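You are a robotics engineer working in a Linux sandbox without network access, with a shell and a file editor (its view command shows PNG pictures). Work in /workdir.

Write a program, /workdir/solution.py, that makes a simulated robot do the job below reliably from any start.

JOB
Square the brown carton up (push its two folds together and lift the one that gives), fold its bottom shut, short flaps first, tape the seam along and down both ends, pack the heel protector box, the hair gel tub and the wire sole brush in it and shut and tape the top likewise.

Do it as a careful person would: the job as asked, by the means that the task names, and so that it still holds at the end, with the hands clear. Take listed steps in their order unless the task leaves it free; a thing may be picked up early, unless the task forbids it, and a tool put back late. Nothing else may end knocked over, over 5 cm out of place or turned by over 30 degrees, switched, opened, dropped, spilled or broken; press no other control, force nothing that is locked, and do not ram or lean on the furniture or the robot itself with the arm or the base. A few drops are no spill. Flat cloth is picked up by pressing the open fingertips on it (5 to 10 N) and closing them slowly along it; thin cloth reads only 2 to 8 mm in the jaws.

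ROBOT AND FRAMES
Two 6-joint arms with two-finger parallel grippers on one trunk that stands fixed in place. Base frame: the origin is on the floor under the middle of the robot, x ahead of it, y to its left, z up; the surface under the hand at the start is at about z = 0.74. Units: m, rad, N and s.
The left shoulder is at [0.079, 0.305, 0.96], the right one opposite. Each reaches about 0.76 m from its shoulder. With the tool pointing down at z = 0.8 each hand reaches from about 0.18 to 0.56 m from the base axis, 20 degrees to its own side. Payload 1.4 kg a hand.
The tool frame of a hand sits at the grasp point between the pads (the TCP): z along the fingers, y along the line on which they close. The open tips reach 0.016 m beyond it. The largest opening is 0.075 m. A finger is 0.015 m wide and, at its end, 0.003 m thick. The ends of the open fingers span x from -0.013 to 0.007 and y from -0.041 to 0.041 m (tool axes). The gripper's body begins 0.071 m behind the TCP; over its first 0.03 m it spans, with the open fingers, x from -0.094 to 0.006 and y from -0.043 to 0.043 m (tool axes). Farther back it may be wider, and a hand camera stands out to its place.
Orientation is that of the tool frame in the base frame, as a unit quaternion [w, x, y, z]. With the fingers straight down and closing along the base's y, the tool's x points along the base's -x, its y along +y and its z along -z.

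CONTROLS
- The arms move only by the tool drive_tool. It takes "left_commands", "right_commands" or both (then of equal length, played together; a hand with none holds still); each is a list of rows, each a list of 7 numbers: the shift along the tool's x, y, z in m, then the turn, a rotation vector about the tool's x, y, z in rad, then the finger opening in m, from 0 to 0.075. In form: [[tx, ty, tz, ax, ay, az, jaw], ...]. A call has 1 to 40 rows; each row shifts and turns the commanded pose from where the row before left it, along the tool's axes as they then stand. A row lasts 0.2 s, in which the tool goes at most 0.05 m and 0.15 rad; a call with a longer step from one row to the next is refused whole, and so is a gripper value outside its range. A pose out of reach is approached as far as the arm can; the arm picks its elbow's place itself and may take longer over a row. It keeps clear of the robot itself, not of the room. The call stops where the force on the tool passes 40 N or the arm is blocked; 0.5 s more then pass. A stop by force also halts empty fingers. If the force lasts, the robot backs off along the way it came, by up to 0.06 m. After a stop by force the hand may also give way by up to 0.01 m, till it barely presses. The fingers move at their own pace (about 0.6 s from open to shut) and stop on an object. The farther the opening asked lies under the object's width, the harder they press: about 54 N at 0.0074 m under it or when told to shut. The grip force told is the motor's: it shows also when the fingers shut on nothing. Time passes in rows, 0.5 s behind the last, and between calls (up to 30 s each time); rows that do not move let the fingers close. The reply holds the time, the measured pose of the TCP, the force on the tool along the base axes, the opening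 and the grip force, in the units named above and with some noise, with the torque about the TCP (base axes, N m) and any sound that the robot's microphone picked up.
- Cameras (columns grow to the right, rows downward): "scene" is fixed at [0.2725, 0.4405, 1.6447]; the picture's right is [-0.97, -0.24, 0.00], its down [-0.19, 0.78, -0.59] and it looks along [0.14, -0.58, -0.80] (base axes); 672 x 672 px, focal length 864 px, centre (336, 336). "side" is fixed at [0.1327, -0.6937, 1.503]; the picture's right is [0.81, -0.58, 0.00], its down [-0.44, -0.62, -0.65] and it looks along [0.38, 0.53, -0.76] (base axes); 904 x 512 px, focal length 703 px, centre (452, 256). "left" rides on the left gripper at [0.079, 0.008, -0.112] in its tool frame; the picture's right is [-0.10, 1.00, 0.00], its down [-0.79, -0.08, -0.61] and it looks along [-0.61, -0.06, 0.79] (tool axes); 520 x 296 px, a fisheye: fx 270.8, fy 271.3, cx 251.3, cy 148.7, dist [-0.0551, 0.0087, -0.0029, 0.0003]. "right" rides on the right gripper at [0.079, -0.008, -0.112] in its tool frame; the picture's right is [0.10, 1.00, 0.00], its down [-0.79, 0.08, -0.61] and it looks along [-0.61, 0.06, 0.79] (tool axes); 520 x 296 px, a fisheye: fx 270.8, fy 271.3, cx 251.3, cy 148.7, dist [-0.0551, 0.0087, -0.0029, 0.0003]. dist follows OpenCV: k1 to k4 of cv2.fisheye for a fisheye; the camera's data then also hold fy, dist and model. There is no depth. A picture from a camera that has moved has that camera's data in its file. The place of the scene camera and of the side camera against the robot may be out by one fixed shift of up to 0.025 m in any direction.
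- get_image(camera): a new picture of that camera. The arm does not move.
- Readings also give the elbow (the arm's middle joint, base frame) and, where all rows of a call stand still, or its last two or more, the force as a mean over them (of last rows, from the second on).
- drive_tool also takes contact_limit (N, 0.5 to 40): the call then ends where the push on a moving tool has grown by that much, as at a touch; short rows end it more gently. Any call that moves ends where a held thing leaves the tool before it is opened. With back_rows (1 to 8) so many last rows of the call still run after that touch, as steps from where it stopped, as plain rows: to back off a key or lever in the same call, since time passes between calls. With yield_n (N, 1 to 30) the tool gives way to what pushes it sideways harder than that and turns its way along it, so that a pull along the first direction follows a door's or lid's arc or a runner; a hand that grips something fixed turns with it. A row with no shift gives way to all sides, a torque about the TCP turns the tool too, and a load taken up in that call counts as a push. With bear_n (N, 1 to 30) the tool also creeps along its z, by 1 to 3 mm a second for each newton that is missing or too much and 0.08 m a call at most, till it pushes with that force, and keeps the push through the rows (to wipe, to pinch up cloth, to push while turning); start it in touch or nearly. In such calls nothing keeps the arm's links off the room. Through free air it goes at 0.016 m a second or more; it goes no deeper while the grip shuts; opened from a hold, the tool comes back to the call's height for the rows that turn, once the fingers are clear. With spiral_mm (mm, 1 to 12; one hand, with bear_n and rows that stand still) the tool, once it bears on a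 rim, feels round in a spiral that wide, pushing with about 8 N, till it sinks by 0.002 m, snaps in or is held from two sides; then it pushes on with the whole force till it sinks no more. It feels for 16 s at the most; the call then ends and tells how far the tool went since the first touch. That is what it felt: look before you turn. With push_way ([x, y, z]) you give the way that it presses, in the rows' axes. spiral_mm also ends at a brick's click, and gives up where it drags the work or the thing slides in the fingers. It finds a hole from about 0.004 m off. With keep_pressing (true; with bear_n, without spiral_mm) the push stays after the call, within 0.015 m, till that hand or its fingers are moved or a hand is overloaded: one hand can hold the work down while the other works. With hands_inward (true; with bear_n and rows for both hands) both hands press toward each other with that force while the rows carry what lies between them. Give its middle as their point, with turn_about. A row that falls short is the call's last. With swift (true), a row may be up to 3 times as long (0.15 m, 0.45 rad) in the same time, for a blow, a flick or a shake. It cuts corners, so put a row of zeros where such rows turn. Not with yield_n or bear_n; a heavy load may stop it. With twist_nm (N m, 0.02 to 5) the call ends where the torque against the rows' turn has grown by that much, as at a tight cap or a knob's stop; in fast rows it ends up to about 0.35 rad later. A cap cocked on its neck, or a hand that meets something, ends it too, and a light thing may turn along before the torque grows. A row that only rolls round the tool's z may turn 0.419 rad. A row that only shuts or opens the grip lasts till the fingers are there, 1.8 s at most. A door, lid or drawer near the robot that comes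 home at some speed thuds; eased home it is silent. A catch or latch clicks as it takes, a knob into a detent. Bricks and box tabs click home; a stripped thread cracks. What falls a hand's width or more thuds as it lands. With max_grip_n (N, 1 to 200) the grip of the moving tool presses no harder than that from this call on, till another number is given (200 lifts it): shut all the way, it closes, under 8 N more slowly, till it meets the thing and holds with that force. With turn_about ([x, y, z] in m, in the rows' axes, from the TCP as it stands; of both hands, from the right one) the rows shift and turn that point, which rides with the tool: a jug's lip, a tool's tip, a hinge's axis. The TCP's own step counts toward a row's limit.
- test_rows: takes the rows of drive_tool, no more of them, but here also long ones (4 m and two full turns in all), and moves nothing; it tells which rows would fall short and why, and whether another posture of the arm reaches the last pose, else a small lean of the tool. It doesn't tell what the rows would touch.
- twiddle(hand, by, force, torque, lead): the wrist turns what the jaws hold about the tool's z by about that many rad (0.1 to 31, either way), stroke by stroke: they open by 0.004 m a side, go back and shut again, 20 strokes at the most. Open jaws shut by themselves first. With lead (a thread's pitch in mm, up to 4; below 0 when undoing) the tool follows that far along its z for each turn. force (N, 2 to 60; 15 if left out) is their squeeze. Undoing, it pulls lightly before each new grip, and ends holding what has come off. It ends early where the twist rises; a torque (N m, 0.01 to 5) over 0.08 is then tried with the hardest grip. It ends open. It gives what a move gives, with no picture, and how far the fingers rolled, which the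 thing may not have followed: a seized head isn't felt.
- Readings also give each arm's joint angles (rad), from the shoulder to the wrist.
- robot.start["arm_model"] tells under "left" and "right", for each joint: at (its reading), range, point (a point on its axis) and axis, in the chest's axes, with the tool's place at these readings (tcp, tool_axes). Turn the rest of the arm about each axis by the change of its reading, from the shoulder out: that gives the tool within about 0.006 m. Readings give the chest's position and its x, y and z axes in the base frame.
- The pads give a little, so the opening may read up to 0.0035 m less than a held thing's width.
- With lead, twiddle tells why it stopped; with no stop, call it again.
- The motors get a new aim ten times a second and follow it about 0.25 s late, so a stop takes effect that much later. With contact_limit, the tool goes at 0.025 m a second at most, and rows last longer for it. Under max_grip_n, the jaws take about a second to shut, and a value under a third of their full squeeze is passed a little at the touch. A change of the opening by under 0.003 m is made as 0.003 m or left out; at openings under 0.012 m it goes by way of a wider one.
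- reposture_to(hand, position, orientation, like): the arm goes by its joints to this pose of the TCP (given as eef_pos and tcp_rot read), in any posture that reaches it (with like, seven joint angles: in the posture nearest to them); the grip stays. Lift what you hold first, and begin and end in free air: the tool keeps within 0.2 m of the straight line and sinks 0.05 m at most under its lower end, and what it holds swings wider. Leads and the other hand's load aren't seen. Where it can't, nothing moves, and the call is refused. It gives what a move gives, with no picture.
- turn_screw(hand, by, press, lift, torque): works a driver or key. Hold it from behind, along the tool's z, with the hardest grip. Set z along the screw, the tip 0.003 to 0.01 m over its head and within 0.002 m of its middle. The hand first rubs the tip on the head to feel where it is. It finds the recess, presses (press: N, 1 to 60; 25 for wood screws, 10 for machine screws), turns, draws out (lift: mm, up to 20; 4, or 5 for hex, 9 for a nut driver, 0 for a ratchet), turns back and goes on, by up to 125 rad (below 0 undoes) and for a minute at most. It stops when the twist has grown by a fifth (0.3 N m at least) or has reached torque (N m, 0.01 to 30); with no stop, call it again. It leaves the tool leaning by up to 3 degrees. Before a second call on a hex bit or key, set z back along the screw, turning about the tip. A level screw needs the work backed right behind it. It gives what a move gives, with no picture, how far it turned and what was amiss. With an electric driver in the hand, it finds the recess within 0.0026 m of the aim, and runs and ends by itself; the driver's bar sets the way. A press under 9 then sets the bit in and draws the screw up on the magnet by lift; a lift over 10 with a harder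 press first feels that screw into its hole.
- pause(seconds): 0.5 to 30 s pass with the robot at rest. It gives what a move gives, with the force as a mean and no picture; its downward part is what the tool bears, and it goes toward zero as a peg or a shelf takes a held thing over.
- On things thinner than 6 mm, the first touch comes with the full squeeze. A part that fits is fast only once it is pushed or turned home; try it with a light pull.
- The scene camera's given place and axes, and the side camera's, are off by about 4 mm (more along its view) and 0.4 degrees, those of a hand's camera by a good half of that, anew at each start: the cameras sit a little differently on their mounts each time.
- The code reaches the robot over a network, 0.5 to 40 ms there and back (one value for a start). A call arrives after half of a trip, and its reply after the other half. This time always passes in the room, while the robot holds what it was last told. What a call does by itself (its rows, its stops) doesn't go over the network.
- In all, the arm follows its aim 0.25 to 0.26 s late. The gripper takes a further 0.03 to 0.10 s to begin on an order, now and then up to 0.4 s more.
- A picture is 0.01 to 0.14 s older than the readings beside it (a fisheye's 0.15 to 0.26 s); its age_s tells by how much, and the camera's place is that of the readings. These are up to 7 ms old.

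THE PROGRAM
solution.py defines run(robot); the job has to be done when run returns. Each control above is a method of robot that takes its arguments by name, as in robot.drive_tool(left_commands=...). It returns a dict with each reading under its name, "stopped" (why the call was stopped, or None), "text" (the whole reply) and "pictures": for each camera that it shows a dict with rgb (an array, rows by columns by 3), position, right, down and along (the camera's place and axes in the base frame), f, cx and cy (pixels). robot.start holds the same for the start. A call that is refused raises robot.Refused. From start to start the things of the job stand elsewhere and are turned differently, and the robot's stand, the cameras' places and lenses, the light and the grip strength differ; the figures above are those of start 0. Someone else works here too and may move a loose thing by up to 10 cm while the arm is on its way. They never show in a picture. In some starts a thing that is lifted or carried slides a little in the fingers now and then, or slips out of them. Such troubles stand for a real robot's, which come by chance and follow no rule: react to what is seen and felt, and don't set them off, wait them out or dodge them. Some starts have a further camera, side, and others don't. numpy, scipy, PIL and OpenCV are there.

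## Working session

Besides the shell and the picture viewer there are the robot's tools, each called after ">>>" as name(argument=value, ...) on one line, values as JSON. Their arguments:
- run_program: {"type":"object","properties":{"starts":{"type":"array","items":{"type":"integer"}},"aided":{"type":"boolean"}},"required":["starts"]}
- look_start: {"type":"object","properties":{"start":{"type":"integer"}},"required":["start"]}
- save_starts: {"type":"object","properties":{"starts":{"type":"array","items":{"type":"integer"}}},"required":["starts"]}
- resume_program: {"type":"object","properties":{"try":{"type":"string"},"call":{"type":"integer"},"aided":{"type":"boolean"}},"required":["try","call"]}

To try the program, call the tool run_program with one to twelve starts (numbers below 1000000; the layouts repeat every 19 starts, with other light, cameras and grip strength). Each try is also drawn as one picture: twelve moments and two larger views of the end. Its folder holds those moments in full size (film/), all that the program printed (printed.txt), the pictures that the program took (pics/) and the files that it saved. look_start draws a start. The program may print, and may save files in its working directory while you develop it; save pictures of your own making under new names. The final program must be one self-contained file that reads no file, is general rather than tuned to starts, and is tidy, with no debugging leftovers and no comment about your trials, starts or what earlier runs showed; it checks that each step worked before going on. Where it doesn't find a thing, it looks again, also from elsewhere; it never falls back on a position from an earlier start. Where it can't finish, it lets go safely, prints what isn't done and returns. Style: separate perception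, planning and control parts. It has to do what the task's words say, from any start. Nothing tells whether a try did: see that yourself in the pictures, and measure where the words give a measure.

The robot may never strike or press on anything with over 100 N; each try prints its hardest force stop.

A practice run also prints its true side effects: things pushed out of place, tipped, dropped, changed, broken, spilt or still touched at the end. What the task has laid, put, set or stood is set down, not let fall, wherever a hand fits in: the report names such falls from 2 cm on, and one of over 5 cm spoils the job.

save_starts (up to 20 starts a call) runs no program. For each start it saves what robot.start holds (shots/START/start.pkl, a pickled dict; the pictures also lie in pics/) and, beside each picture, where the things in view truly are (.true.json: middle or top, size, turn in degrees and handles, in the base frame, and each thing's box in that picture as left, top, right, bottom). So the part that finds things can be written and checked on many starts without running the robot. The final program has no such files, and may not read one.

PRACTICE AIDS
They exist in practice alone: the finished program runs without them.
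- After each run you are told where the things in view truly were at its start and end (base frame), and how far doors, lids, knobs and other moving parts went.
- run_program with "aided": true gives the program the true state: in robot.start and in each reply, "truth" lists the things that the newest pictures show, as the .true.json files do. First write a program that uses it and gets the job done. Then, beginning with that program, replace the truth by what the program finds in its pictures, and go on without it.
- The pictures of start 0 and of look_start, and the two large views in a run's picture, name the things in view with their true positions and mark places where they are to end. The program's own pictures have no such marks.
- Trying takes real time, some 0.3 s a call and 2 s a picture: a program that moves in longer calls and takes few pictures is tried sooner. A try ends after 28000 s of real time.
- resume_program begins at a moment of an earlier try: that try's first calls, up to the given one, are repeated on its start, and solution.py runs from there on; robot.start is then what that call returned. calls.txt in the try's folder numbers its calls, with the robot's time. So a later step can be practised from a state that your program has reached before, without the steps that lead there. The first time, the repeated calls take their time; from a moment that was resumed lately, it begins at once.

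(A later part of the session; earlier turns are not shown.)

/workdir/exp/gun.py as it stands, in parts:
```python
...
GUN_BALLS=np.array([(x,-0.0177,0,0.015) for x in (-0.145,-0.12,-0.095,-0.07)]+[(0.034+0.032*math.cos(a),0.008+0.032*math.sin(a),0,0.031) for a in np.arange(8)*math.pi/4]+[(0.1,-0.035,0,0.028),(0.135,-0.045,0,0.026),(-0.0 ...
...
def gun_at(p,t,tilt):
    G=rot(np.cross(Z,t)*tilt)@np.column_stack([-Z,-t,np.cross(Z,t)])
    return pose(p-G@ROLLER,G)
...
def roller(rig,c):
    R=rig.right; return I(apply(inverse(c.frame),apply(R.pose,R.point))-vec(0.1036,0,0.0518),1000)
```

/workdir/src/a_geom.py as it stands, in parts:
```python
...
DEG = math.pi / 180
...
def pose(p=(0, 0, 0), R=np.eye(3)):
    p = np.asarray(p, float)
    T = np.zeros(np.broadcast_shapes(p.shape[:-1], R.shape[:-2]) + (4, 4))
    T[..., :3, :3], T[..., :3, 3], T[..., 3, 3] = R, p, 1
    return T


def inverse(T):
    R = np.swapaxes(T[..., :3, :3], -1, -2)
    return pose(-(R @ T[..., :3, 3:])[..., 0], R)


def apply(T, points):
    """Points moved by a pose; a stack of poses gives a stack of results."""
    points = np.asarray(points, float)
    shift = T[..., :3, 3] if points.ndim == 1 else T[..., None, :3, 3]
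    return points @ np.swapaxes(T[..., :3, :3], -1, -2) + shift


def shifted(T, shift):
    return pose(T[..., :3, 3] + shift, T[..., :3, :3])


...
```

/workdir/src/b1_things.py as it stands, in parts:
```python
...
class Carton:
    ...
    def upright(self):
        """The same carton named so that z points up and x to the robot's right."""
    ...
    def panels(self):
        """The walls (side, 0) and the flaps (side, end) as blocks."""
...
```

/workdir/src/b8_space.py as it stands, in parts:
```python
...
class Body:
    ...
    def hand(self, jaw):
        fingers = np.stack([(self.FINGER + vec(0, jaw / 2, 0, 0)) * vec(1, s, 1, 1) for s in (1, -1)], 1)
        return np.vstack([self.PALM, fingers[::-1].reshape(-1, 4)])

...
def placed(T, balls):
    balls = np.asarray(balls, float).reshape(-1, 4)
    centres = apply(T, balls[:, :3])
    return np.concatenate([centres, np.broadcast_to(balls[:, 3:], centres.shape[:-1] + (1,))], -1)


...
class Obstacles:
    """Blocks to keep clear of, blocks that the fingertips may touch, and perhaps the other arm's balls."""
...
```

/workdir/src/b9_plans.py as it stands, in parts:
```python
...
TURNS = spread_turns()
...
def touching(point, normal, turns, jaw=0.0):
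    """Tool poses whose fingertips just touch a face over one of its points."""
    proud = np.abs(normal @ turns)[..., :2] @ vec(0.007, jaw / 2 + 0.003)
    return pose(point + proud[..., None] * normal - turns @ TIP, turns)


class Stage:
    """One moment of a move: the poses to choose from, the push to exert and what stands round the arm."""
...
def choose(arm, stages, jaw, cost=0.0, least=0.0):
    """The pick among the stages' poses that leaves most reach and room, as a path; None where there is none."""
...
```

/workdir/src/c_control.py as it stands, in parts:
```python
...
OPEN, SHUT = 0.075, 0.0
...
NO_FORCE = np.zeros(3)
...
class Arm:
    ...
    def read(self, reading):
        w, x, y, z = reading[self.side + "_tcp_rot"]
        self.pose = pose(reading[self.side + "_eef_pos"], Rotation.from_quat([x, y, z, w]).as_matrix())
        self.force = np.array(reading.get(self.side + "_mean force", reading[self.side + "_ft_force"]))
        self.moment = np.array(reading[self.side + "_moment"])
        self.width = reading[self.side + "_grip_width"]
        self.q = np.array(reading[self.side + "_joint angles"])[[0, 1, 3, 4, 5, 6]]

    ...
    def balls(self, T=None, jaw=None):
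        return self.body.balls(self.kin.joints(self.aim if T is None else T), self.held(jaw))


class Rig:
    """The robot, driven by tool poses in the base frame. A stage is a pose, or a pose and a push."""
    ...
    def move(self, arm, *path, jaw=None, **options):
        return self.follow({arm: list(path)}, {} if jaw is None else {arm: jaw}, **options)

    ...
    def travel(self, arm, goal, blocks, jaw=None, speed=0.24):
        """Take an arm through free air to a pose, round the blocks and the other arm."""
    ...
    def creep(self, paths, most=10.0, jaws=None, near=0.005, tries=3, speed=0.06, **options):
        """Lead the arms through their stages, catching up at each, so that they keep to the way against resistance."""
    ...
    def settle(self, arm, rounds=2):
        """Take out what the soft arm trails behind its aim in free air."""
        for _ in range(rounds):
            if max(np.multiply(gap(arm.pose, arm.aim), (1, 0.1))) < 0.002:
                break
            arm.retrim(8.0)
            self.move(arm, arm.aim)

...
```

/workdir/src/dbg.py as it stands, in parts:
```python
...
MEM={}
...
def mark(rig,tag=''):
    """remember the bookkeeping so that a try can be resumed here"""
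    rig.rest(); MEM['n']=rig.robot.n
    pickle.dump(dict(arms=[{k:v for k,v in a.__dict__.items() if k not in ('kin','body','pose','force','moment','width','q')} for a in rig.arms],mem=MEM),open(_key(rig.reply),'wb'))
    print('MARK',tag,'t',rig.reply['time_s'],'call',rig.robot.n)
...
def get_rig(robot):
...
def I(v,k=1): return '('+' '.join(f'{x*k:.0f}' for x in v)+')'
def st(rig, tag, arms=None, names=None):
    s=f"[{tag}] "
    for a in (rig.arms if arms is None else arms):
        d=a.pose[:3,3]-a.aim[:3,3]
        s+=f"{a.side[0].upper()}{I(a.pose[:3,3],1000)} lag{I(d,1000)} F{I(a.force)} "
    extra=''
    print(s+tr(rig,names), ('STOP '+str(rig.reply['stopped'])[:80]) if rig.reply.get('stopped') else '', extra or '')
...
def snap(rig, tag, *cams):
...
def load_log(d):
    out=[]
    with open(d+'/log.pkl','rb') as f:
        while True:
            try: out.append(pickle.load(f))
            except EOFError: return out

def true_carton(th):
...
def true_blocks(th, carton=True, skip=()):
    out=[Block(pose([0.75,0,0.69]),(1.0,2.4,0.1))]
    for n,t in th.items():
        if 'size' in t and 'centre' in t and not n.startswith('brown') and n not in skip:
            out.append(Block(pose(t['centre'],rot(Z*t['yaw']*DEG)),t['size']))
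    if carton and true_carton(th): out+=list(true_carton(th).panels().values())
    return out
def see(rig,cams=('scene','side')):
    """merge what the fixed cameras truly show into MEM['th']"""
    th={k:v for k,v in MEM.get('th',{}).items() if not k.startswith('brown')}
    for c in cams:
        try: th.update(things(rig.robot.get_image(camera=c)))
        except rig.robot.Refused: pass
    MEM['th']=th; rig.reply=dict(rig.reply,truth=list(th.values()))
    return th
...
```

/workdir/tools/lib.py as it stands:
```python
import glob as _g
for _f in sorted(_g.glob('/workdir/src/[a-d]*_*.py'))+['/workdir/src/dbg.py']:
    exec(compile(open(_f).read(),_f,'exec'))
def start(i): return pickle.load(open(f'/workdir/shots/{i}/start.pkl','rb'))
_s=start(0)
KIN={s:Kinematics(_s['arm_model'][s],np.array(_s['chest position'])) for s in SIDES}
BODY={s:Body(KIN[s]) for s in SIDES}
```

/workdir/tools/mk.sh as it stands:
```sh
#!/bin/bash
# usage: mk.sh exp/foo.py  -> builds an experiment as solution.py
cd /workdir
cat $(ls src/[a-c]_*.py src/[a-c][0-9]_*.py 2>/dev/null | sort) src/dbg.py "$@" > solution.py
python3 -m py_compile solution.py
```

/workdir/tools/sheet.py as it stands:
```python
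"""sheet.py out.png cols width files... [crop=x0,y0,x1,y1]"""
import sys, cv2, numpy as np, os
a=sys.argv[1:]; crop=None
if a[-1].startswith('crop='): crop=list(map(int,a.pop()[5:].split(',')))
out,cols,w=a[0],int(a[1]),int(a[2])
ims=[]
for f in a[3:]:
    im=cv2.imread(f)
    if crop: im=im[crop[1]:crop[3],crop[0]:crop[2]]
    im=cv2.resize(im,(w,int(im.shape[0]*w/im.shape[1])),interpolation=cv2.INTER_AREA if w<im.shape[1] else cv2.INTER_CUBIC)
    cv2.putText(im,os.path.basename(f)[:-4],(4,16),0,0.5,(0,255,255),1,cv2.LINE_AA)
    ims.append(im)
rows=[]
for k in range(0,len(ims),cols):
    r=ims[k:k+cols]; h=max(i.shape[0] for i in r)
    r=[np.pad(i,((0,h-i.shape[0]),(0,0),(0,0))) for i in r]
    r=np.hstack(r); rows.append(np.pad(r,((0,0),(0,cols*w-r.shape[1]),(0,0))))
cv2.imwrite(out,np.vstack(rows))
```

>>> resume_program(try="036_start15", call=266, aided=true)

```text
start 15: the program ran to its end; ended at 418 s after 37 calls; force stops 0; side effects: tape gun is still touched; picture: runs/038_start15/film.png
truly, at the start (base frame, m): brown carton middle [0.442, -0.12, 0.742], turned -86.0 degrees; heel protector box middle [0.568, 0.175, 0.764], turned 72.0 degrees; brown carton inside top [0.4, -0.123, 0.808], turned -86.0 degrees; hair gel tub middle [0.475, 0.141, 0.766], turned 69.0 degrees; wire sole brush middle [0.416, 0.207, 0.761], turned 66.0 degrees; brown carton left bottom flap middle [0.362, -0.09, 0.748], turned to 0.0 degrees (shut 90.0, open 0.0); brown carton front bottom flap middle [0.361, -0.125, 0.742], turned to 0.0 degrees (shut 90.0, open 0.0); brown carton left wall middle [0.44, -0.085, 0.748], turned to 2.0 degrees (shut 90.0, open 0.0); goods board middle [0.492, 0.177, 0.744], turned 69.0 degrees; brown carton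 back bottom flap middle [0.369, -0.255, 0.75], turned to 0.0 degrees (shut 90.0, open 0.0); brown carton right bottom flap middle [0.375, -0.29, 0.744], turned to -0.0 degrees (shut 90.0, open 0.0); brown carton back wall middle [0.45, -0.25, 0.75], turned to 178.0 degrees (shut 90.0, open 0.0); brown carton left top flap middle [0.517, -0.08, 0.748], turned to 0.0 degrees (shut 90.0, open 0.0); brown carton front top flap middle [0.523, -0.115, 0.742], turned to 0.0 degrees (shut 90.0, open 0.0); brown carton right wall middle [0.452, -0.285, 0.744], turned to 2.0 degrees (shut 90.0, open 0.0); brown carton back top flap middle [0.531, -0.245, 0.75], turned to 0.0 degrees (shut 90.0, open 0.0)
truly, at the end (base frame, m): brown carton middle [0.274, 0.003, 0.854], turned -59.0 degrees; heel protector box middle [0.568, 0.175, 0.764], turned 72.0 degrees; brown carton inside top [0.331, 0.037, 0.896], turned -59.0 degrees; hair gel tub middle [0.479, 0.206, 0.774], turned 95.0 degrees; wire sole brush middle [0.416, 0.207, 0.761], turned 66.0 degrees; red tape gun middle [0.425, -0.095, 1.092], turned -37.0 degrees; brown carton left bottom flap middle [0.296, 0.094, 0.898], turned to 89.6 degrees (shut 90.0, open 0.0); brown carton back bottom flap middle [0.362, 0.051, 0.902], turned to 89.8 degrees (shut 90.0, open 0.0); brown carton front bottom flap middle [0.303, 0.02, 0.903], turned to 88.9 degrees (shut 90.0, open 0.0); brown carton left wall middle [0.28, 0.123, 0.854], turned to 88.2 degrees (shut 90.0, open 0.0); brown carton back wall middle [0.391, 0.068, 0.854], turned to 91.8 degrees (shut 90.0, open 0.0); brown carton right bottom flap middle [0.368, -0.023, 0.898], turned to 89.6 degrees (shut 90.0, open 0.0); brown carton right wall middle [0.385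, -0.052, 0.854], turned to 88.2 degrees (shut 90.0, open 0.0); brown carton left top flap middle [0.28, 0.123, 0.777], turned to 0.6 degrees (shut 90.0, open 0.0); brown carton back top flap middle [0.39, 0.068, 0.773], turned to 1.0 degrees (shut 90.0, open 0.0); brown carton front top flap middle [0.274, 0.003, 0.773], turned to 0.5 degrees (shut 90.0, open 0.0)
truly, parts that move: brown carton left bottom flap turns from 90 (shut) to 0 (open) degrees: 0 at the start, 0 to 90 on the way, 89.6 at the end; brown carton front bottom flap turns from 90 (shut) to 0 (open) degrees: 0 at the start, 0 to 88.9 on the way, 88.9 at the end; brown carton left wall turns from 90 (shut) to 0 (open) degrees: 2 at the start, 2 to 88.5 on the way, 88.2 at the end; brown carton back bottom flap turns from 90 (shut) to 0 (open) degrees: 0 at the start, 0 to 90.4 on the way, 89.8 at the end; brown carton right bottom flap turns from 90 (shut) to 0 (open) degrees: -0 at the start, -0 to 90 on the way, 89.6 at the end; brown carton back wall turns from 90 (shut) to 0 (open) degrees: 178 at the start, 91.5 to 178 on the way, 91.8 at the end; brown carton left top flap turns from 90 (shut) to 0 (open) degrees: 0 at the start, -0.2 to 0.6 on the way, 0.6 at the end; brown carton front top flap turns from 90 (shut) to 0 (open) degrees: 0 at the start, 0 to 0.5 on the way, 0.5 at the end
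resume at [379.8      0.4005  -0.0632   0.9226   0.507   -0.2766   1.0407] nearest 0.00014142135623729392
  <rip>(6 -0 -50) (8 1 -5)   <rip>(6 -3 -42) (5 -0 -6)   <rip>(6 0 -22) (5 -0 -6) (6 1 -6) (4 -1 -6) 
(-10 0 12) (-1 -2 -7) (1 2 16) (-1 -4 -6) (-5 1 16) (1 -1 -2) (-4 -2 9) (1 1 2) 
  <rip>(6 -12 -28) (6 -3 -5)   <rip>(-10 -6 -25) (7 1 -4)   <rip>(-25 -2 -16) (11 2 -1) (-38 -2 -7) (11 2 -3) [top] R(445 -152 1087) lag(3 -8 -21) F(6 -10 -3) box(420 -108 862) yaw-64 up(4 -8 -100)|W 88 88|b 90 90 89 90|t -0 ? -0 2  
{}
MARK  t 404.3 call 218
  <rip>[Lgone] R(416 -99 1082) lag(-26 45 -26) F(0 1 -3) box(338 23 854) yaw-62 up(-0 0 -100)|W 88 88|b 90 90 89 90|t 1 ? 0 1  
(-123 -10 -25) (1 -2 -2) (-130 -13 -34) (-1 -1 -5)   <snap>[lifted] R(418 -70 1138) lag(10 5 11) F(0 -0 -5) box(332 36 854) yaw-59 up(-0 0 -100)|W 88 88|b 90 90 89 90|t 1 ? 0 1
```

```bash
cd /workdir; python3 tools/sheet.py tmp/a.png 4 400 runs/038_start15/s00[1-4]*png crop=100,100,500,500; python3 tools/sheet.py tmp/b.png 1 700 runs/038_start15/s005*png; python3 -c "
import cv2,numpy as np
a=cv2.imread('/workdir/tmp/a.png');b=cv2.imread('/workdir/tmp/b.png'); cv2.imwrite('/workdir/tmp/a.png',np.vstack([a,np.pad(b,((0,0),(0,900),(0,0)))]))"
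```

```text
(no output)
```

View /workdir/tmp/a.png

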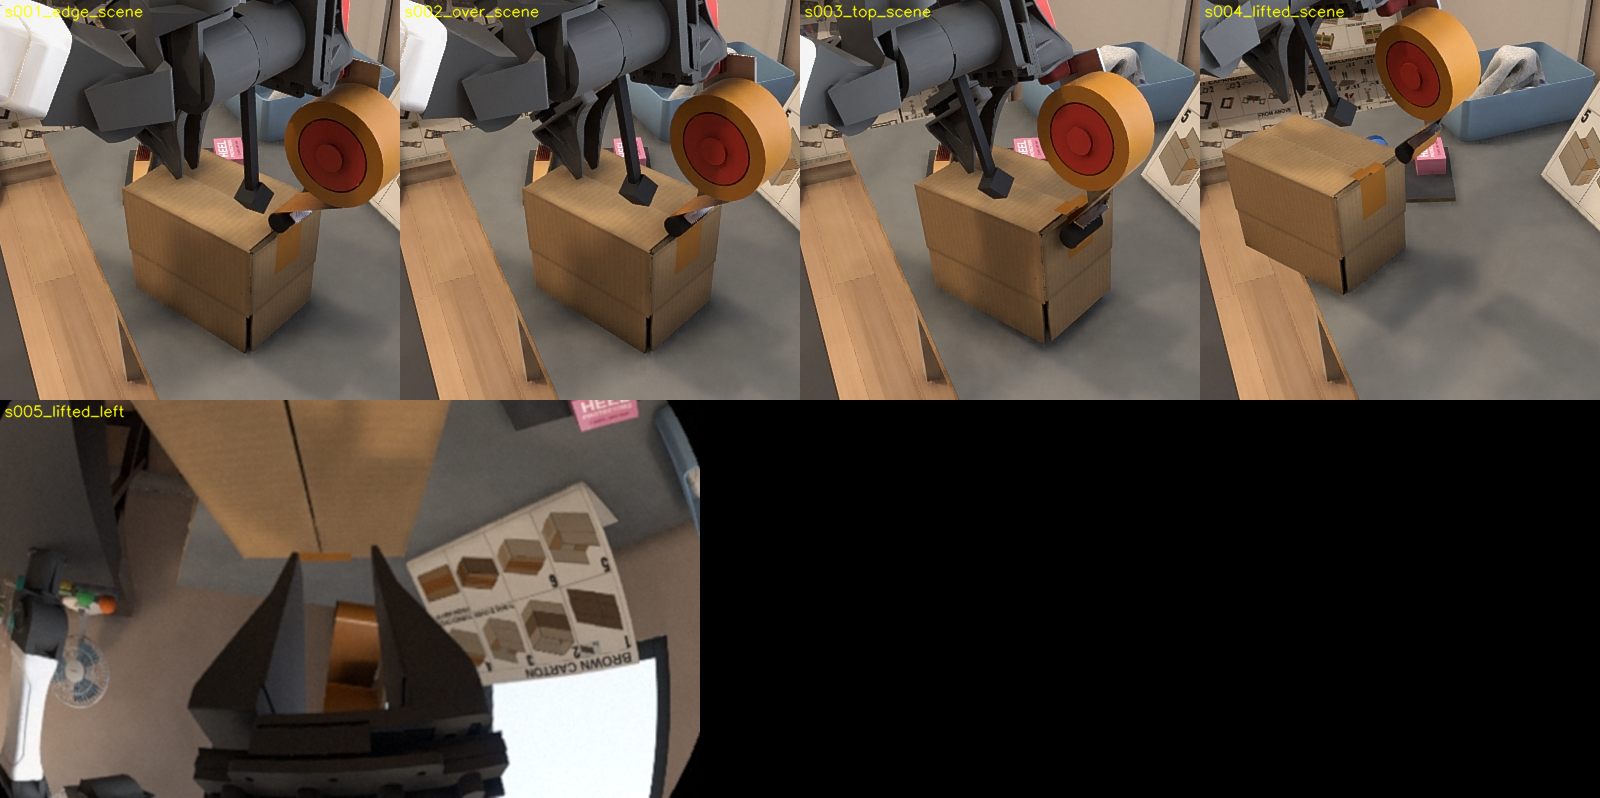

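```bash
cd /workdir
cat > exp/h1.py <<'E'
def run(robot):
    rig=get_rig(robot); L,R=rig.arms
    hold=MEM['hold']
    th=see(rig); c=true_carton(th).upright(); B=true_blocks(th,skip=['red tape gun']); u=c.frame[:3,0]; seen=set(th)
    at=lambda x,z,tilt: gun_at(apply(c.frame,[x,0,z]),-u,tilt*DEG)@inverse(hold)
    E=0.1036+RR; H=0.0518+RR
    def go(x,z,a,f,tries=2):
        rig.creep({R:[(at(x,z,a),f)]},most=10,tries=tries,speed=0.05); print(roller(rig,c),I(R.force@c.frame[:3,:3]),end=' ')
    rig.move(R,at(E,0,0),speed=0.04)
    for z in (0,0.02,0.04): go(E-0.005,z,0,-u*5)
    print(); go(E-0.005,H-0.005,0,-u*2); go(0.095,H+0.002,5,NO_FORCE); go(0.07,H,8,NO_FORCE); go(0.06,H,10,-Z*4); print()
    for x in (0.05,0.03,0.01): go(x,H,12,-Z*8)
    st(rig,'top',[]); snap(rig,'top','scene')
    L.trim*=0; rig.move(L,shifted(L.pose,Z*0.03-u*0.03),shifted(L.pose,Z*0.05-u*0.1),speed=0.08); rig.travel(L,pose([0.3,0.42,0.98],hand(0.3)),B); st(rig,'Lgone',[])
    for x,a in ((-0.015,22),(-0.04,33),(-0.06,44),(-0.08,55)): go(x,H,a,-Z*8)
    see(rig); st(rig,'end',[]); snap(rig,'end','scene','side'); mark(rig)
    go(-0.1,H,58,-Z*5); go(-0.115,H-0.002,60,-Z*2); see(rig); st(rig,'edge',[])
    for z in (0.045,0.03,0.015,0.0): go(-E-0.004,z,62,NO_FORCE)
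    see(rig); st(rig,'down',[]); snap(rig,'down','scene','side'); mark(rig)
E
tools/mk.sh exp/close.py exp/gun.py exp/h1.py
```

```text
(no output)
```

>>> resume_program(try="036_start15", call=266, aided=true)

```text
start 15: the program ran to its end; ended at 420 s after 43 calls; force stops 0; side effects: tape gun is still touched; picture: runs/039_start15/film.png
truly, at the start (base frame, m): brown carton middle [0.442, -0.12, 0.742], turned -86.0 degrees; heel protector box middle [0.568, 0.175, 0.764], turned 72.0 degrees; brown carton inside top [0.4, -0.123, 0.808], turned -86.0 degrees; hair gel tub middle [0.475, 0.141, 0.766], turned 69.0 degrees; wire sole brush middle [0.416, 0.207, 0.761], turned 66.0 degrees; brown carton left bottom flap middle [0.362, -0.09, 0.748], turned to 0.0 degrees (shut 90.0, open 0.0); brown carton front bottom flap middle [0.361, -0.125, 0.742], turned to 0.0 degrees (shut 90.0, open 0.0); brown carton left wall middle [0.44, -0.085, 0.748], turned to 2.0 degrees (shut 90.0, open 0.0); goods board middle [0.492, 0.177, 0.744], turned 69.0 degrees; brown carton back bottom flap middle [0.369, -0.255, 0.75], turned to 0.0 degrees (shut 90.0, open 0.0); brown carton right bottom flap middle [0.375, -0.29, 0.744], turned to -0.0 degrees (shut 90.0, open 0.0); brown carton back wall middle [0.45, -0.25, 0.75], turned to 178.0 degrees (shut 90.0, open 0.0); brown carton left top flap middle [0.517, -0.08, 0.748], turned to 0.0 degrees (shut 90.0, open 0.0); brown carton front top flap middle [0.523, -0.115, 0.742], turned to 0.0 degrees (shut 90.0, open 0.0); brown carton right wall middle [0.452, -0.285, 0.744], turned to 2.0 degrees (shut 90.0, open 0.0); brown carton back top flap middle [0.531, -0.245, 0.75], turned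 to 0.0 degrees (shut 90.0, open 0.0)
truly, at the end (base frame, m): brown carton middle [0.363, -0.146, 0.854], turned -64.0 degrees; heel protector box middle [0.568, 0.175, 0.764], turned 72.0 degrees; brown carton inside top [0.423, -0.117, 0.896], turned -64.0 degrees; hair gel tub middle [0.479, 0.206, 0.774], turned 96.0 degrees; wire sole brush middle [0.416, 0.207, 0.761], turned 66.0 degrees; red tape gun middle [0.324, 0.081, 0.962], turned -63.0 degrees; brown carton left wall middle [0.379, -0.027, 0.854], turned to 88.5 degrees (shut 90.0, open 0.0); brown carton left bottom flap middle [0.393, -0.057, 0.898], turned to 89.9 degrees (shut 90.0, open 0.0); brown carton left top flap middle [0.379, -0.027, 0.777], turned to -0.2 degrees (shut 90.0, open 0.0); brown carton front bottom flap middle [0.393, -0.132, 0.902], turned to 90.2 degrees (shut 90.0, open 0.0); brown carton back bottom flap middle [0.455, -0.105, 0.902], turned to 90.2 degrees (shut 90.0, open 0.0); goods board middle [0.492, 0.177, 0.744], turned 69.0 degrees; brown carton back wall middle [0.484, -0.09, 0.854], turned to 91.5 degrees (shut 90.0, open 0.0); brown carton front top flap middle [0.363, -0.146, 0.773], turned to 0.4 degrees (shut 90.0, open 0.0); brown carton back top flap middle [0.484, -0.091, 0.773], turned to 1.1 degrees (shut 90.0, open 0.0); brown carton right bottom flap middle [0.455, -0.18, 0.898], turned to 89.9 degrees (shut 90.0, open 0.0)
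truly, parts that move: brown carton left bottom flap turns from 90 (shut) to 0 (open) degrees: 0 at the start, 0 to 90 on the way, 89.9 at the end; brown carton front bottom flap turns from 90 (shut) to 0 (open) degrees: 0 at the start, 0 to 90.2 on the way, 90.2 at the end; brown carton left wall turns from 90 (shut) to 0 (open) degrees: 2 at the start, 2 to 88.5 on the way, 88.5 at the end; brown carton back bottom flap turns from 90 (shut) to 0 (open) degrees: 0 at the start, 0 to 90.4 on the way, 90.2 at the end; brown carton right bottom flap turns from 90 (shut) to 0 (open) degrees: -0 at the start, -0 to 90 on the way, 89.9 at the end; brown carton back wall turns from 90 (shut) to 0 (open) degrees: 178 at the start, 91.5 to 178 on the way, 91.5 at the end; brown carton left top flap turns from 90 (shut) to 0 (open) degrees: 0 at the start, -0.2 to 0 on the way, -0.2 at the end; brown carton front top flap turns from 90 (shut) to 0 (open) degrees: 0 at the start, 0 to 0.5 on the way, 0.4 at the end
resume at [379.8      0.4005  -0.0632   0.9226   0.507   -0.2766   1.0407] nearest 0.00014142135623729392
  <rip>(6 -0 -50) (8 1 -5)   <rip>(6 -2 -35) (5 -0 -5)   <rip>(6 -0 -14) (4 1 -8) 
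(-5 0 10) (-0 -0 -5) (-10 -0 17) (-1 0 -2) (-31 1 12) (-0 2 -7)   <rip>(-42 -3 9) (1 0 -2) 
(-52 -2 7) (-0 -0 5)   <rip>(-73 1 7) (2 2 5)   <rip>(-94 0 7) (3 0 4) [top] box(423 -118 854) yaw-64 up(-0 0 -100)|W 88 88|b 90 90 90 90|t -0 ? 0 1  
[Lgone] box(424 -118 854) yaw-64 up(0 -0 -100)|W 88 88|b 90 90 90 90|t ? 0 0 1  
  <rip>(-120 -3 8) (2 -3 3)   <rip, rip>(-143 -2 8) (2 -1 4)   <rip>(-163 -2 7) (4 -2 3)   <rip>(-186 -2 6) (0 -0 4) [end] box(423 -118 854) yaw-64 up(-0 0 -100)|W 88 ?|b 90 90 90 90|t -0 ? 0 1  
MARK  t 410.8 call 218
  <rip>(-205 -0 7) (4 -3 2) (-222 -0 -6) (3 -2 -4) [edge] box(423 -118 854) yaw-64 up(-0 0 -100)|W 88 ?|b 90 90 90 90|t -0 ? 0 1  
(-224 1 -11) (1 1 -9) (-223 -0 -22) (2 -1 -1) (-223 -0 -37) (-0 1 -2) (-223 -0 -51) (0 -1 -0) [down] box(423 -118 854) yaw-64 up(-0 0 -100)|W 88 ?|b 90 90 90 90|t -0 ? 0 1  
MARK  t 419.5 call 233
```

```bash
cd /workdir; ls runs/039_start15/*.png; python3 tools/sheet.py tmp/a.png 3 500 runs/039_start15/s00*scene.png crop=50,100,450,500; python3 tools/sheet.py tmp/b.png 2 750 runs/039_start15/s00*side.png crop=280,80,680,380; python3 -c "
import cv2,numpy as np
a=cv2.imread('/workdir/tmp/a.png');b=cv2.imread('/workdir/tmp/b.png'); cv2.imwrite('/workdir/tmp/a.png',np.vstack([a,b]))"
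```

```text
runs/039_start15/film.png
runs/039_start15/s001_top_scene.png
runs/039_start15/s002_end_scene.png
runs/039_start15/s003_end_side.png
runs/039_start15/s004_down_scene.png
runs/039_start15/s005_down_side.png
```

View /workdir/tmp/a.png

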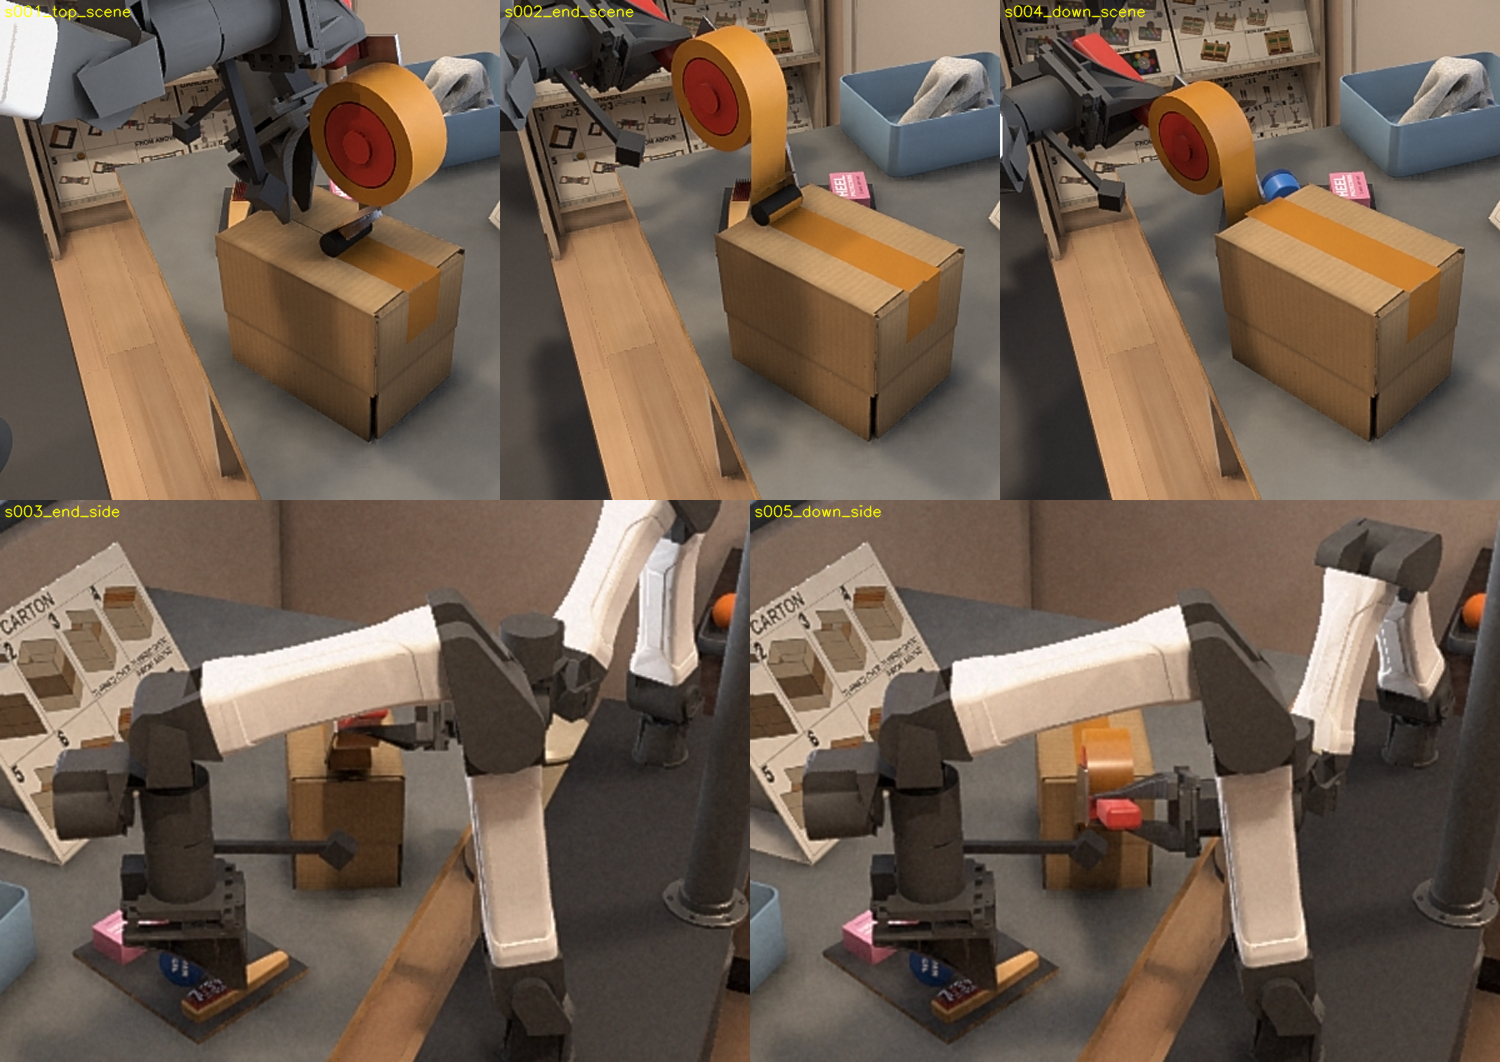

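```bash
cd /workdir; grep pause runs/039_start15/calls.txt | tail -2
cat >> exp/gun.py <<'E'
def plan_steady(L,c,blocks,balls,push=13):
    spots=np.array([(x,y,0.0518) for x in (0.0,0.03,0.06) for y in (0,0.03)]); T=np.tile(TURNS[::2],(len(spots),1,1)); P=np.repeat(apply(c.frame,spots),len(TURNS[::2]),0)
    sp=Obstacles(blocks,balls,list(c.panels().values()))
    return choose(L,[Stage(touching(P+Z*h,Z,T),sp,-Z*f) for h,f in ((0.03,0),(0,push))],0.0,1.5*(1+T[:,2,2]))
E
cat > exp/h1.py <<'E'
def run(robot):
    rig=get_rig(robot); L,R=rig.arms
    hold=MEM['hold']
    th=see(rig); c=true_carton(th).upright(); B=true_blocks(th,False,skip=['red tape gun']); u=c.frame[:3,0]; A=B+list(c.panels().values())
    at=lambda x,z,tilt: gun_at(apply(c.frame,[x,0,z]),-u,tilt*DEG)@inverse(hold)
    E=0.1036+RR; H=0.0518+RR
    def go(x,z,a,f,tries=2):
        rig.creep({R:[(at(x,z,a),f)]},most=10,tries=tries,speed=0.05); print(roller(rig,c),I(R.force@c.frame[:3,:3]),end=' ')
    go(-0.1,H,58,-Z*5); go(-0.115,H-0.002,60,-Z*1); go(-E-0.01,0.04,62,NO_FORCE)
    p=plan_steady(L,c,B,np.vstack([R.balls(at(-E,z,a)) for z,a in ((0.04,62),(0,62),(0,30))])); print(L.note)
    rig.travel(L,p[0][0],A,jaw=SHUT); rig.settle(L); rig.creep({L:[p[1][0],p[1]]},tries=2); st(rig,'held',[L]); mark(rig)
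    for z in (0.038,0.02,0.005): go(-E,z,62,u*5)
    snap(rig,'down','scene','side'); mark(rig)
    for a in (50,42,34,26,18):
        print('\n',a,end=''); go(-E,0.005,a,u*4,1)
        if 'snap' in rig.reply['text']: break
    rig.move(R,at(-E-0.04,0.02,a),speed=0.05); rig.move(R,at(-E-0.04,0.12,a)); L.trim*=0; rig.move(L,p[0][0]); st(rig,'off',[]); snap(rig,'cut','scene','side'); mark(rig)
E
cat > tmp/t.py <<'E'
exec(open('/workdir/tools/lib.py').read()); exec(open('/workdir/exp/close.py').read()); exec(open('/workdir/exp/gun.py').read())
class Rb: start=start(15)
rig=Rig(Rb); L,R=rig.arms
e=load_log('runs/035_start15')[-1]; th=e['truth']
c=true_carton(th).upright(); B=true_blocks(th,False); u=c.frame[:3,0]
hold=inverse(pose([-0.045,-0.0177,-0.002],hand(math.pi))); R.cargo=placed(hold,GUN_BALLS); R.jaw=R.width=0.022
at=lambda x,z,tilt: gun_at(apply(c.frame,[x,0,z]),-u,tilt*DEG)@inverse(hold)
E=0.1036+RR; H=0.0518+RR
for S in (((0.04,62),(0,62)),((0.04,62),(0,62),(0,30))):
    p=plan_steady(L,c,B,np.vstack([R.balls(at(-E,z,a)) for z,a in S])); print(L.note, p and (I(apply(inverse(c.frame),p[1][0][:3,3]),1000),I(p[1][0][:3,2],100)))
E
python3 tmp/t.py; tools/mk.sh exp/close.py exp/gun.py exp/h1.py
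```

```text
294 410.8 s pause
309 419.5 s pause
(0.37, 0.0224, 0.0272) ('(-9 -2 69)', '(49 -33 -81)')
(0.29, -0.0278, -0.0079) None
```

```bash
cd /workdir; python3 - <<'E'
s=open('exp/h1.py').read()
s=s.replace("((0.04,62),(0,62),(0,30))","((0.04,62),(0,62),(0,48))")
s=s.replace("""        print('\\n',a,end=''); go(-E,0.005,a,u*4,1)
""","""        if a==34:
            go(-E,0.005,50,NO_FORCE,1); L.trim*=0; rig.move(L,p[0][0]); rig.travel(L,pose([0.3,0.42,0.98],hand(0.3)),A)
        print('\\n',a,end=''); go(-E+0.002*(a<40),0.005,a,u*4*(a>40),1)
""").replace("rig.move(R,at(-E-0.04,0.12,a)); L.trim*=0; rig.move(L,p[0][0]); st(rig,'off',[]);","L.trim*=0; rig.move(L,shifted(L.pose,Z*0.03)); rig.travel(L,pose([0.4,0.3,1.0],hand(-1.2,0.6)),A); see(rig); st(rig,'off',[]);").replace("'cut','scene','side'","'cut','scene','side','left'")
open('exp/h1.py','w').write(s)
E
sed -i 's/(0,62),(0,30))):/(0,62),(0,48))):/' tmp/t.py; python3 tmp/t.py; tools/mk.sh exp/close.py exp/gun.py exp/h1.py
```

```text
(0.37, 0.0224, 0.0272) ('(-9 -2 69)', '(49 -33 -81)')
(0.94, 0.0163, 0.0163) ('(20 -9 67)', '(62 -34 -71)')
```

>>> resume_program(try="039_start15", call=294, aided=true)

```text
start 15: the program ran to its end; ended at 450 s after 34 calls; force stops 0; side effects: tape gun is still touched; picture: runs/040_start15/film.png
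truly, at the start (base frame, m): brown carton middle [0.442, -0.12, 0.742], turned -86.0 degrees; heel protector box middle [0.568, 0.175, 0.764], turned 72.0 degrees; brown carton inside top [0.4, -0.123, 0.808], turned -86.0 degrees; hair gel tub middle [0.475, 0.141, 0.766], turned 69.0 degrees; wire sole brush middle [0.416, 0.207, 0.761], turned 66.0 degrees; brown carton left bottom flap middle [0.362, -0.09, 0.748], turned to 0.0 degrees (shut 90.0, open 0.0); brown carton front bottom flap middle [0.361, -0.125, 0.742], turned to 0.0 degrees (shut 90.0, open 0.0); brown carton left wall middle [0.44, -0.085, 0.748], turned to 2.0 degrees (shut 90.0, open 0.0); goods board middle [0.492, 0.177, 0.744], turned 69.0 degrees; brown carton back bottom flap middle [0.369, -0.255, 0.75], turned to 0.0 degrees (shut 90.0, open 0.0); brown carton right bottom flap middle [0.375, -0.29, 0.744], turned to -0.0 degrees (shut 90.0, open 0.0); brown carton back wall middle [0.45, -0.25, 0.75], turned to 178.0 degrees (shut 90.0, open 0.0); brown carton left top flap middle [0.517, -0.08, 0.748], turned to 0.0 degrees (shut 90.0, open 0.0); brown carton front top flap middle [0.523, -0.115, 0.742], turned to 0.0 degrees (shut 90.0, open 0.0); brown carton right wall middle [0.452, -0.285, 0.744], turned to 2.0 degrees (shut 90.0, open 0.0); brown carton back top flap middle [0.531, -0.245, 0.75], turned to 0.0 degrees (shut 90.0, open 0.0)
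truly, at the end (base frame, m): brown carton middle [0.375, -0.178, 0.854], turned -62.0 degrees; heel protector box middle [0.568, 0.175, 0.764], turned 72.0 degrees; brown carton inside top [0.434, -0.147, 0.896], turned -62.0 degrees; hair gel tub middle [0.479, 0.206, 0.774], turned 96.0 degrees; wire sole brush middle [0.416, 0.207, 0.761], turned 66.0 degrees; red tape gun middle [0.339, 0.053, 1.014], turned -60.0 degrees; brown carton left bottom flap middle [0.402, -0.088, 0.898], turned to 89.8 degrees (shut 90.0, open 0.0); brown carton left wall middle [0.387, -0.058, 0.854], turned to 88.5 degrees (shut 90.0, open 0.0); goods board middle [0.492, 0.177, 0.744], turned 69.0 degrees; brown carton back bottom flap middle [0.465, -0.134, 0.902], turned to 90.2 degrees (shut 90.0, open 0.0); brown carton front bottom flap middle [0.404, -0.163, 0.902], turned to 90.1 degrees (shut 90.0, open 0.0); brown carton left top flap middle [0.387, -0.058, 0.777], turned to -0.2 degrees (shut 90.0, open 0.0); brown carton back wall middle [0.494, -0.118, 0.854], turned to 91.5 degrees (shut 90.0, open 0.0); brown carton right bottom flap middle [0.467, -0.209, 0.898], turned to 89.8 degrees (shut 90.0, open 0.0); brown carton back top flap middle [0.494, -0.119, 0.773], turned to 1.1 degrees (shut 90.0, open 0.0); brown carton front top flap middle [0.375, -0.178, 0.773], turned to 0.4 degrees (shut 90.0, open 0.0)
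truly, parts that move: brown carton left bottom flap turns from 90 (shut) to 0 (open) degrees: 0 at the start, 0 to 90 on the way, 89.8 at the end; brown carton front bottom flap turns from 90 (shut) to 0 (open) degrees: 0 at the start, 0 to 90.2 on the way, 90.1 at the end; brown carton left wall turns from 90 (shut) to 0 (open) degrees: 2 at the start, 2 to 88.5 on the way, 88.5 at the end; brown carton back bottom flap turns from 90 (shut) to 0 (open) degrees: 0 at the start, 0 to 90.4 on the way, 90.2 at the end; brown carton right bottom flap turns from 90 (shut) to 0 (open) degrees: -0 at the start, -0 to 90 on the way, 89.8 at the end; brown carton back wall turns from 90 (shut) to 0 (open) degrees: 178 at the start, 91.5 to 178 on the way, 91.5 at the end; brown carton left top flap turns from 90 (shut) to 0 (open) degrees: 0 at the start, -0.2 to 0 on the way, -0.2 at the end; brown carton front top flap turns from 90 (shut) to 0 (open) degrees: 0 at the start, 0 to 0.5 on the way, 0.4 at the end
resume at [410.8      0.301    0.4194   0.98     0.3324   0.0766   1.0481] nearest 0.00017320508075687667
  <rip>(-205 1 6) (2 -1 1) (-220 0 -1) (1 0 -1) (-230 1 -16) (-2 2 -7) (0.95, 0.0147, 0.0147)
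  <left hand out of reach, approached as far as the arm can: row 1 (row 1: the arm would meet the other arm; short by 0.012 m and 0.035 rad)>[held] L(424 -140 923) lag(0 0 0) F(0 0 1) box(424 -118 854) yaw-64 up(0 -0 -100)|W 88 88|b 90 90 90 90|t ? 0 0 1  
MARK  t 424.0 call 229
(-190 1 -2) (-2 2 -7) (-203 8 -26) (1 0 -3) (-206 3 -45) (1 0 -2) MARK  t 430.8 call 237

 50(-214 2 -48) (-6 3 -7) 
 42(-211 -0 -46) (-3 3 -6) (-251 13 -49) (3 -2 -2) 
 34  <snap>(-229 7 -43) (-3 3 -6) [off] box(434 -148 854) yaw-62 up(-0 0 -100)|W 88 ?|b 90 90 90 90|t -0 ? 0 1  
MARK  t 449.6 call 252
```

```bash
cd /workdir; ls runs/040_start15/*.png; python3 - <<'E'
import cv2,numpy as np,glob
g=lambda p: cv2.imread(glob.glob('/workdir/runs/040_start15/'+p)[0])
r=lambda im,w,h: cv2.resize(im,(w,h),interpolation=cv2.INTER_CUBIC)
cv2.imwrite('/workdir/tmp/a.png',np.hstack([r(g('*down_scene.png')[0:480,30:450],420,480),r(g('*cut_scene.png')[200:440,150:360],420,480),r(g('*cut_side.png')[190:310,430:535],420,480)]))
E
```

```text
runs/040_start15/film.png
runs/040_start15/s001_down_scene.png
runs/040_start15/s002_down_side.png
runs/040_start15/s003_cut_scene.png
runs/040_start15/s004_cut_side.png
runs/040_start15/s005_cut_left.png
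```

View /workdir/tmp/a.png

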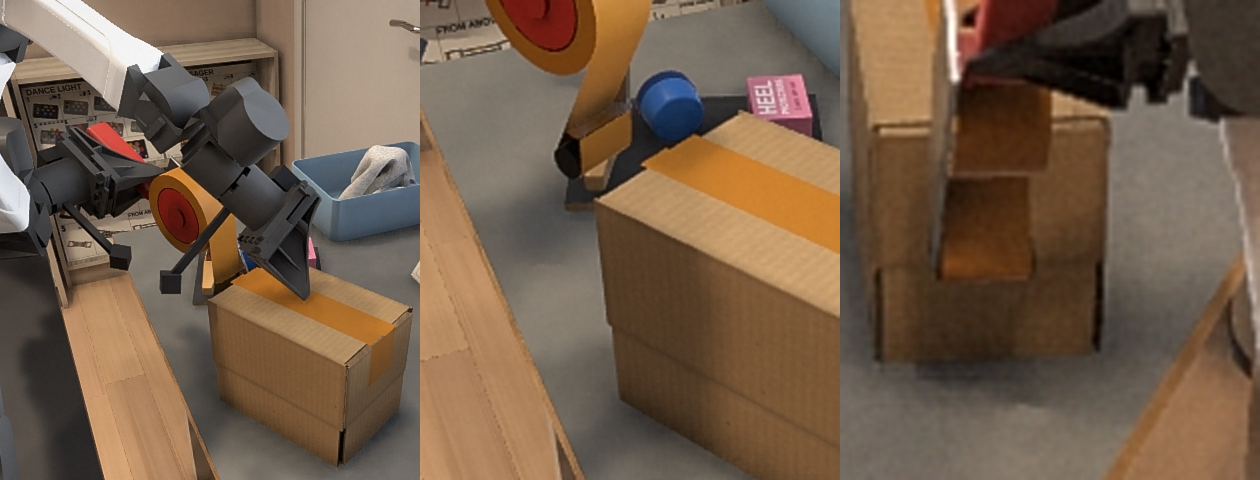

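View /workdir/runs/040_start15/s005_cut_left.png

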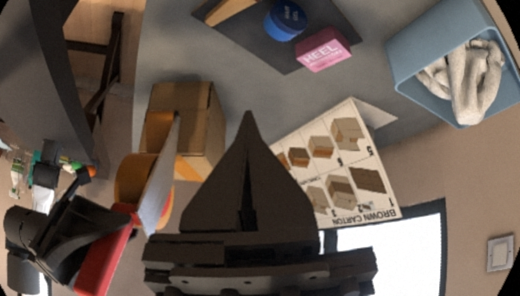

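```bash
cd /workdir
cat > tmp/t.py <<'E'
exec(open('/workdir/tools/lib.py').read()); exec(open('/workdir/exp/close.py').read()); exec(open('/workdir/exp/gun.py').read())
class Rb: start=start(15)
rig=Rig(Rb); L,R=rig.arms
for e in load_log('runs/040_start15'):
    if 'other arm' in e['left']['text']:
        a=L.body.balls(e['left']['q'],L.body.hand(0)); b=R.body.balls(e['right']['q'],R.body.hand(0.022))
        for dz in (0,-0.012):
            a=L.balls(shifted(e['left']['pose'],Z*dz),0)
            d=np.linalg.norm(a[:,None,:3]-b[None,:,:3],axis=-1)-a[:,None,3]-b[None,:,3]
            print([(int(i),int(j),round(d[i,j]*1000)) for i,j in zip(*np.unravel_index(np.argsort(d.ravel())[:8],d.shape))])
        print(e['left']['text'][-900:])
E
python3 tmp/t.py
```

```text
[(3, 9, 31), (2, 9, 33), (2, 15, 34), (2, 16, 37), (3, 15, 40), (2, 17, 46), (2, 11, 47), (2, 10, 50)]
[(3, 9, 29), (2, 9, 32), (2, 15, 32), (2, 16, 35), (3, 15, 38), (2, 17, 44), (2, 11, 46), (2, 10, 49)]
t_eef_pos: [0.4242, -0.1397, 0.9229]
left_tcp_rot: [0.338, 0.0, 0.922, -0.187]
left_ft_force: [0.1, 0.3, 0.7]
left_moment: [0.07, 0.02, 0.02]
left_grip_width: 0.0
left_gripper_force: 46.3
left_joint angles: [0.908, 0.651, 0.0, 1.356, 0.382, 1.854, 0.794]
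left_elbow: [0.1709, 0.1579, 1.17]
left hand out of reach, approached as far as the arm can: row 1 (row 1: the arm would meet the other arm; short by 0.012 m and 0.035 rad)
right_eef_pos: [0.3072, 0.1332, 1.007]
right_tcp_rot: [0.674, -0.49, 0.508, -0.218]
right_ft_force: [1.2, 1.0, -6.0]
right_moment: [0.33, 0.1, -0.02]
right_grip_width: 0.0218
right_gripper_force: 31.2
right_joint angles: [1.37, 0.475, 0.0, 2.065, -0.972, 2.484, -1.084]
right_elbow: [0.0879, -0.1619, 1.1949]
left joints allow a turn about the tool's z of: [0.0, -1.222]
chest position: [0.0, 0.0001, 0.9599]
chest axes: [[1.0, 0.0, 0.0], [0.0, 1.0, 0.0], [0.0, 0.0, 1.0]]
```

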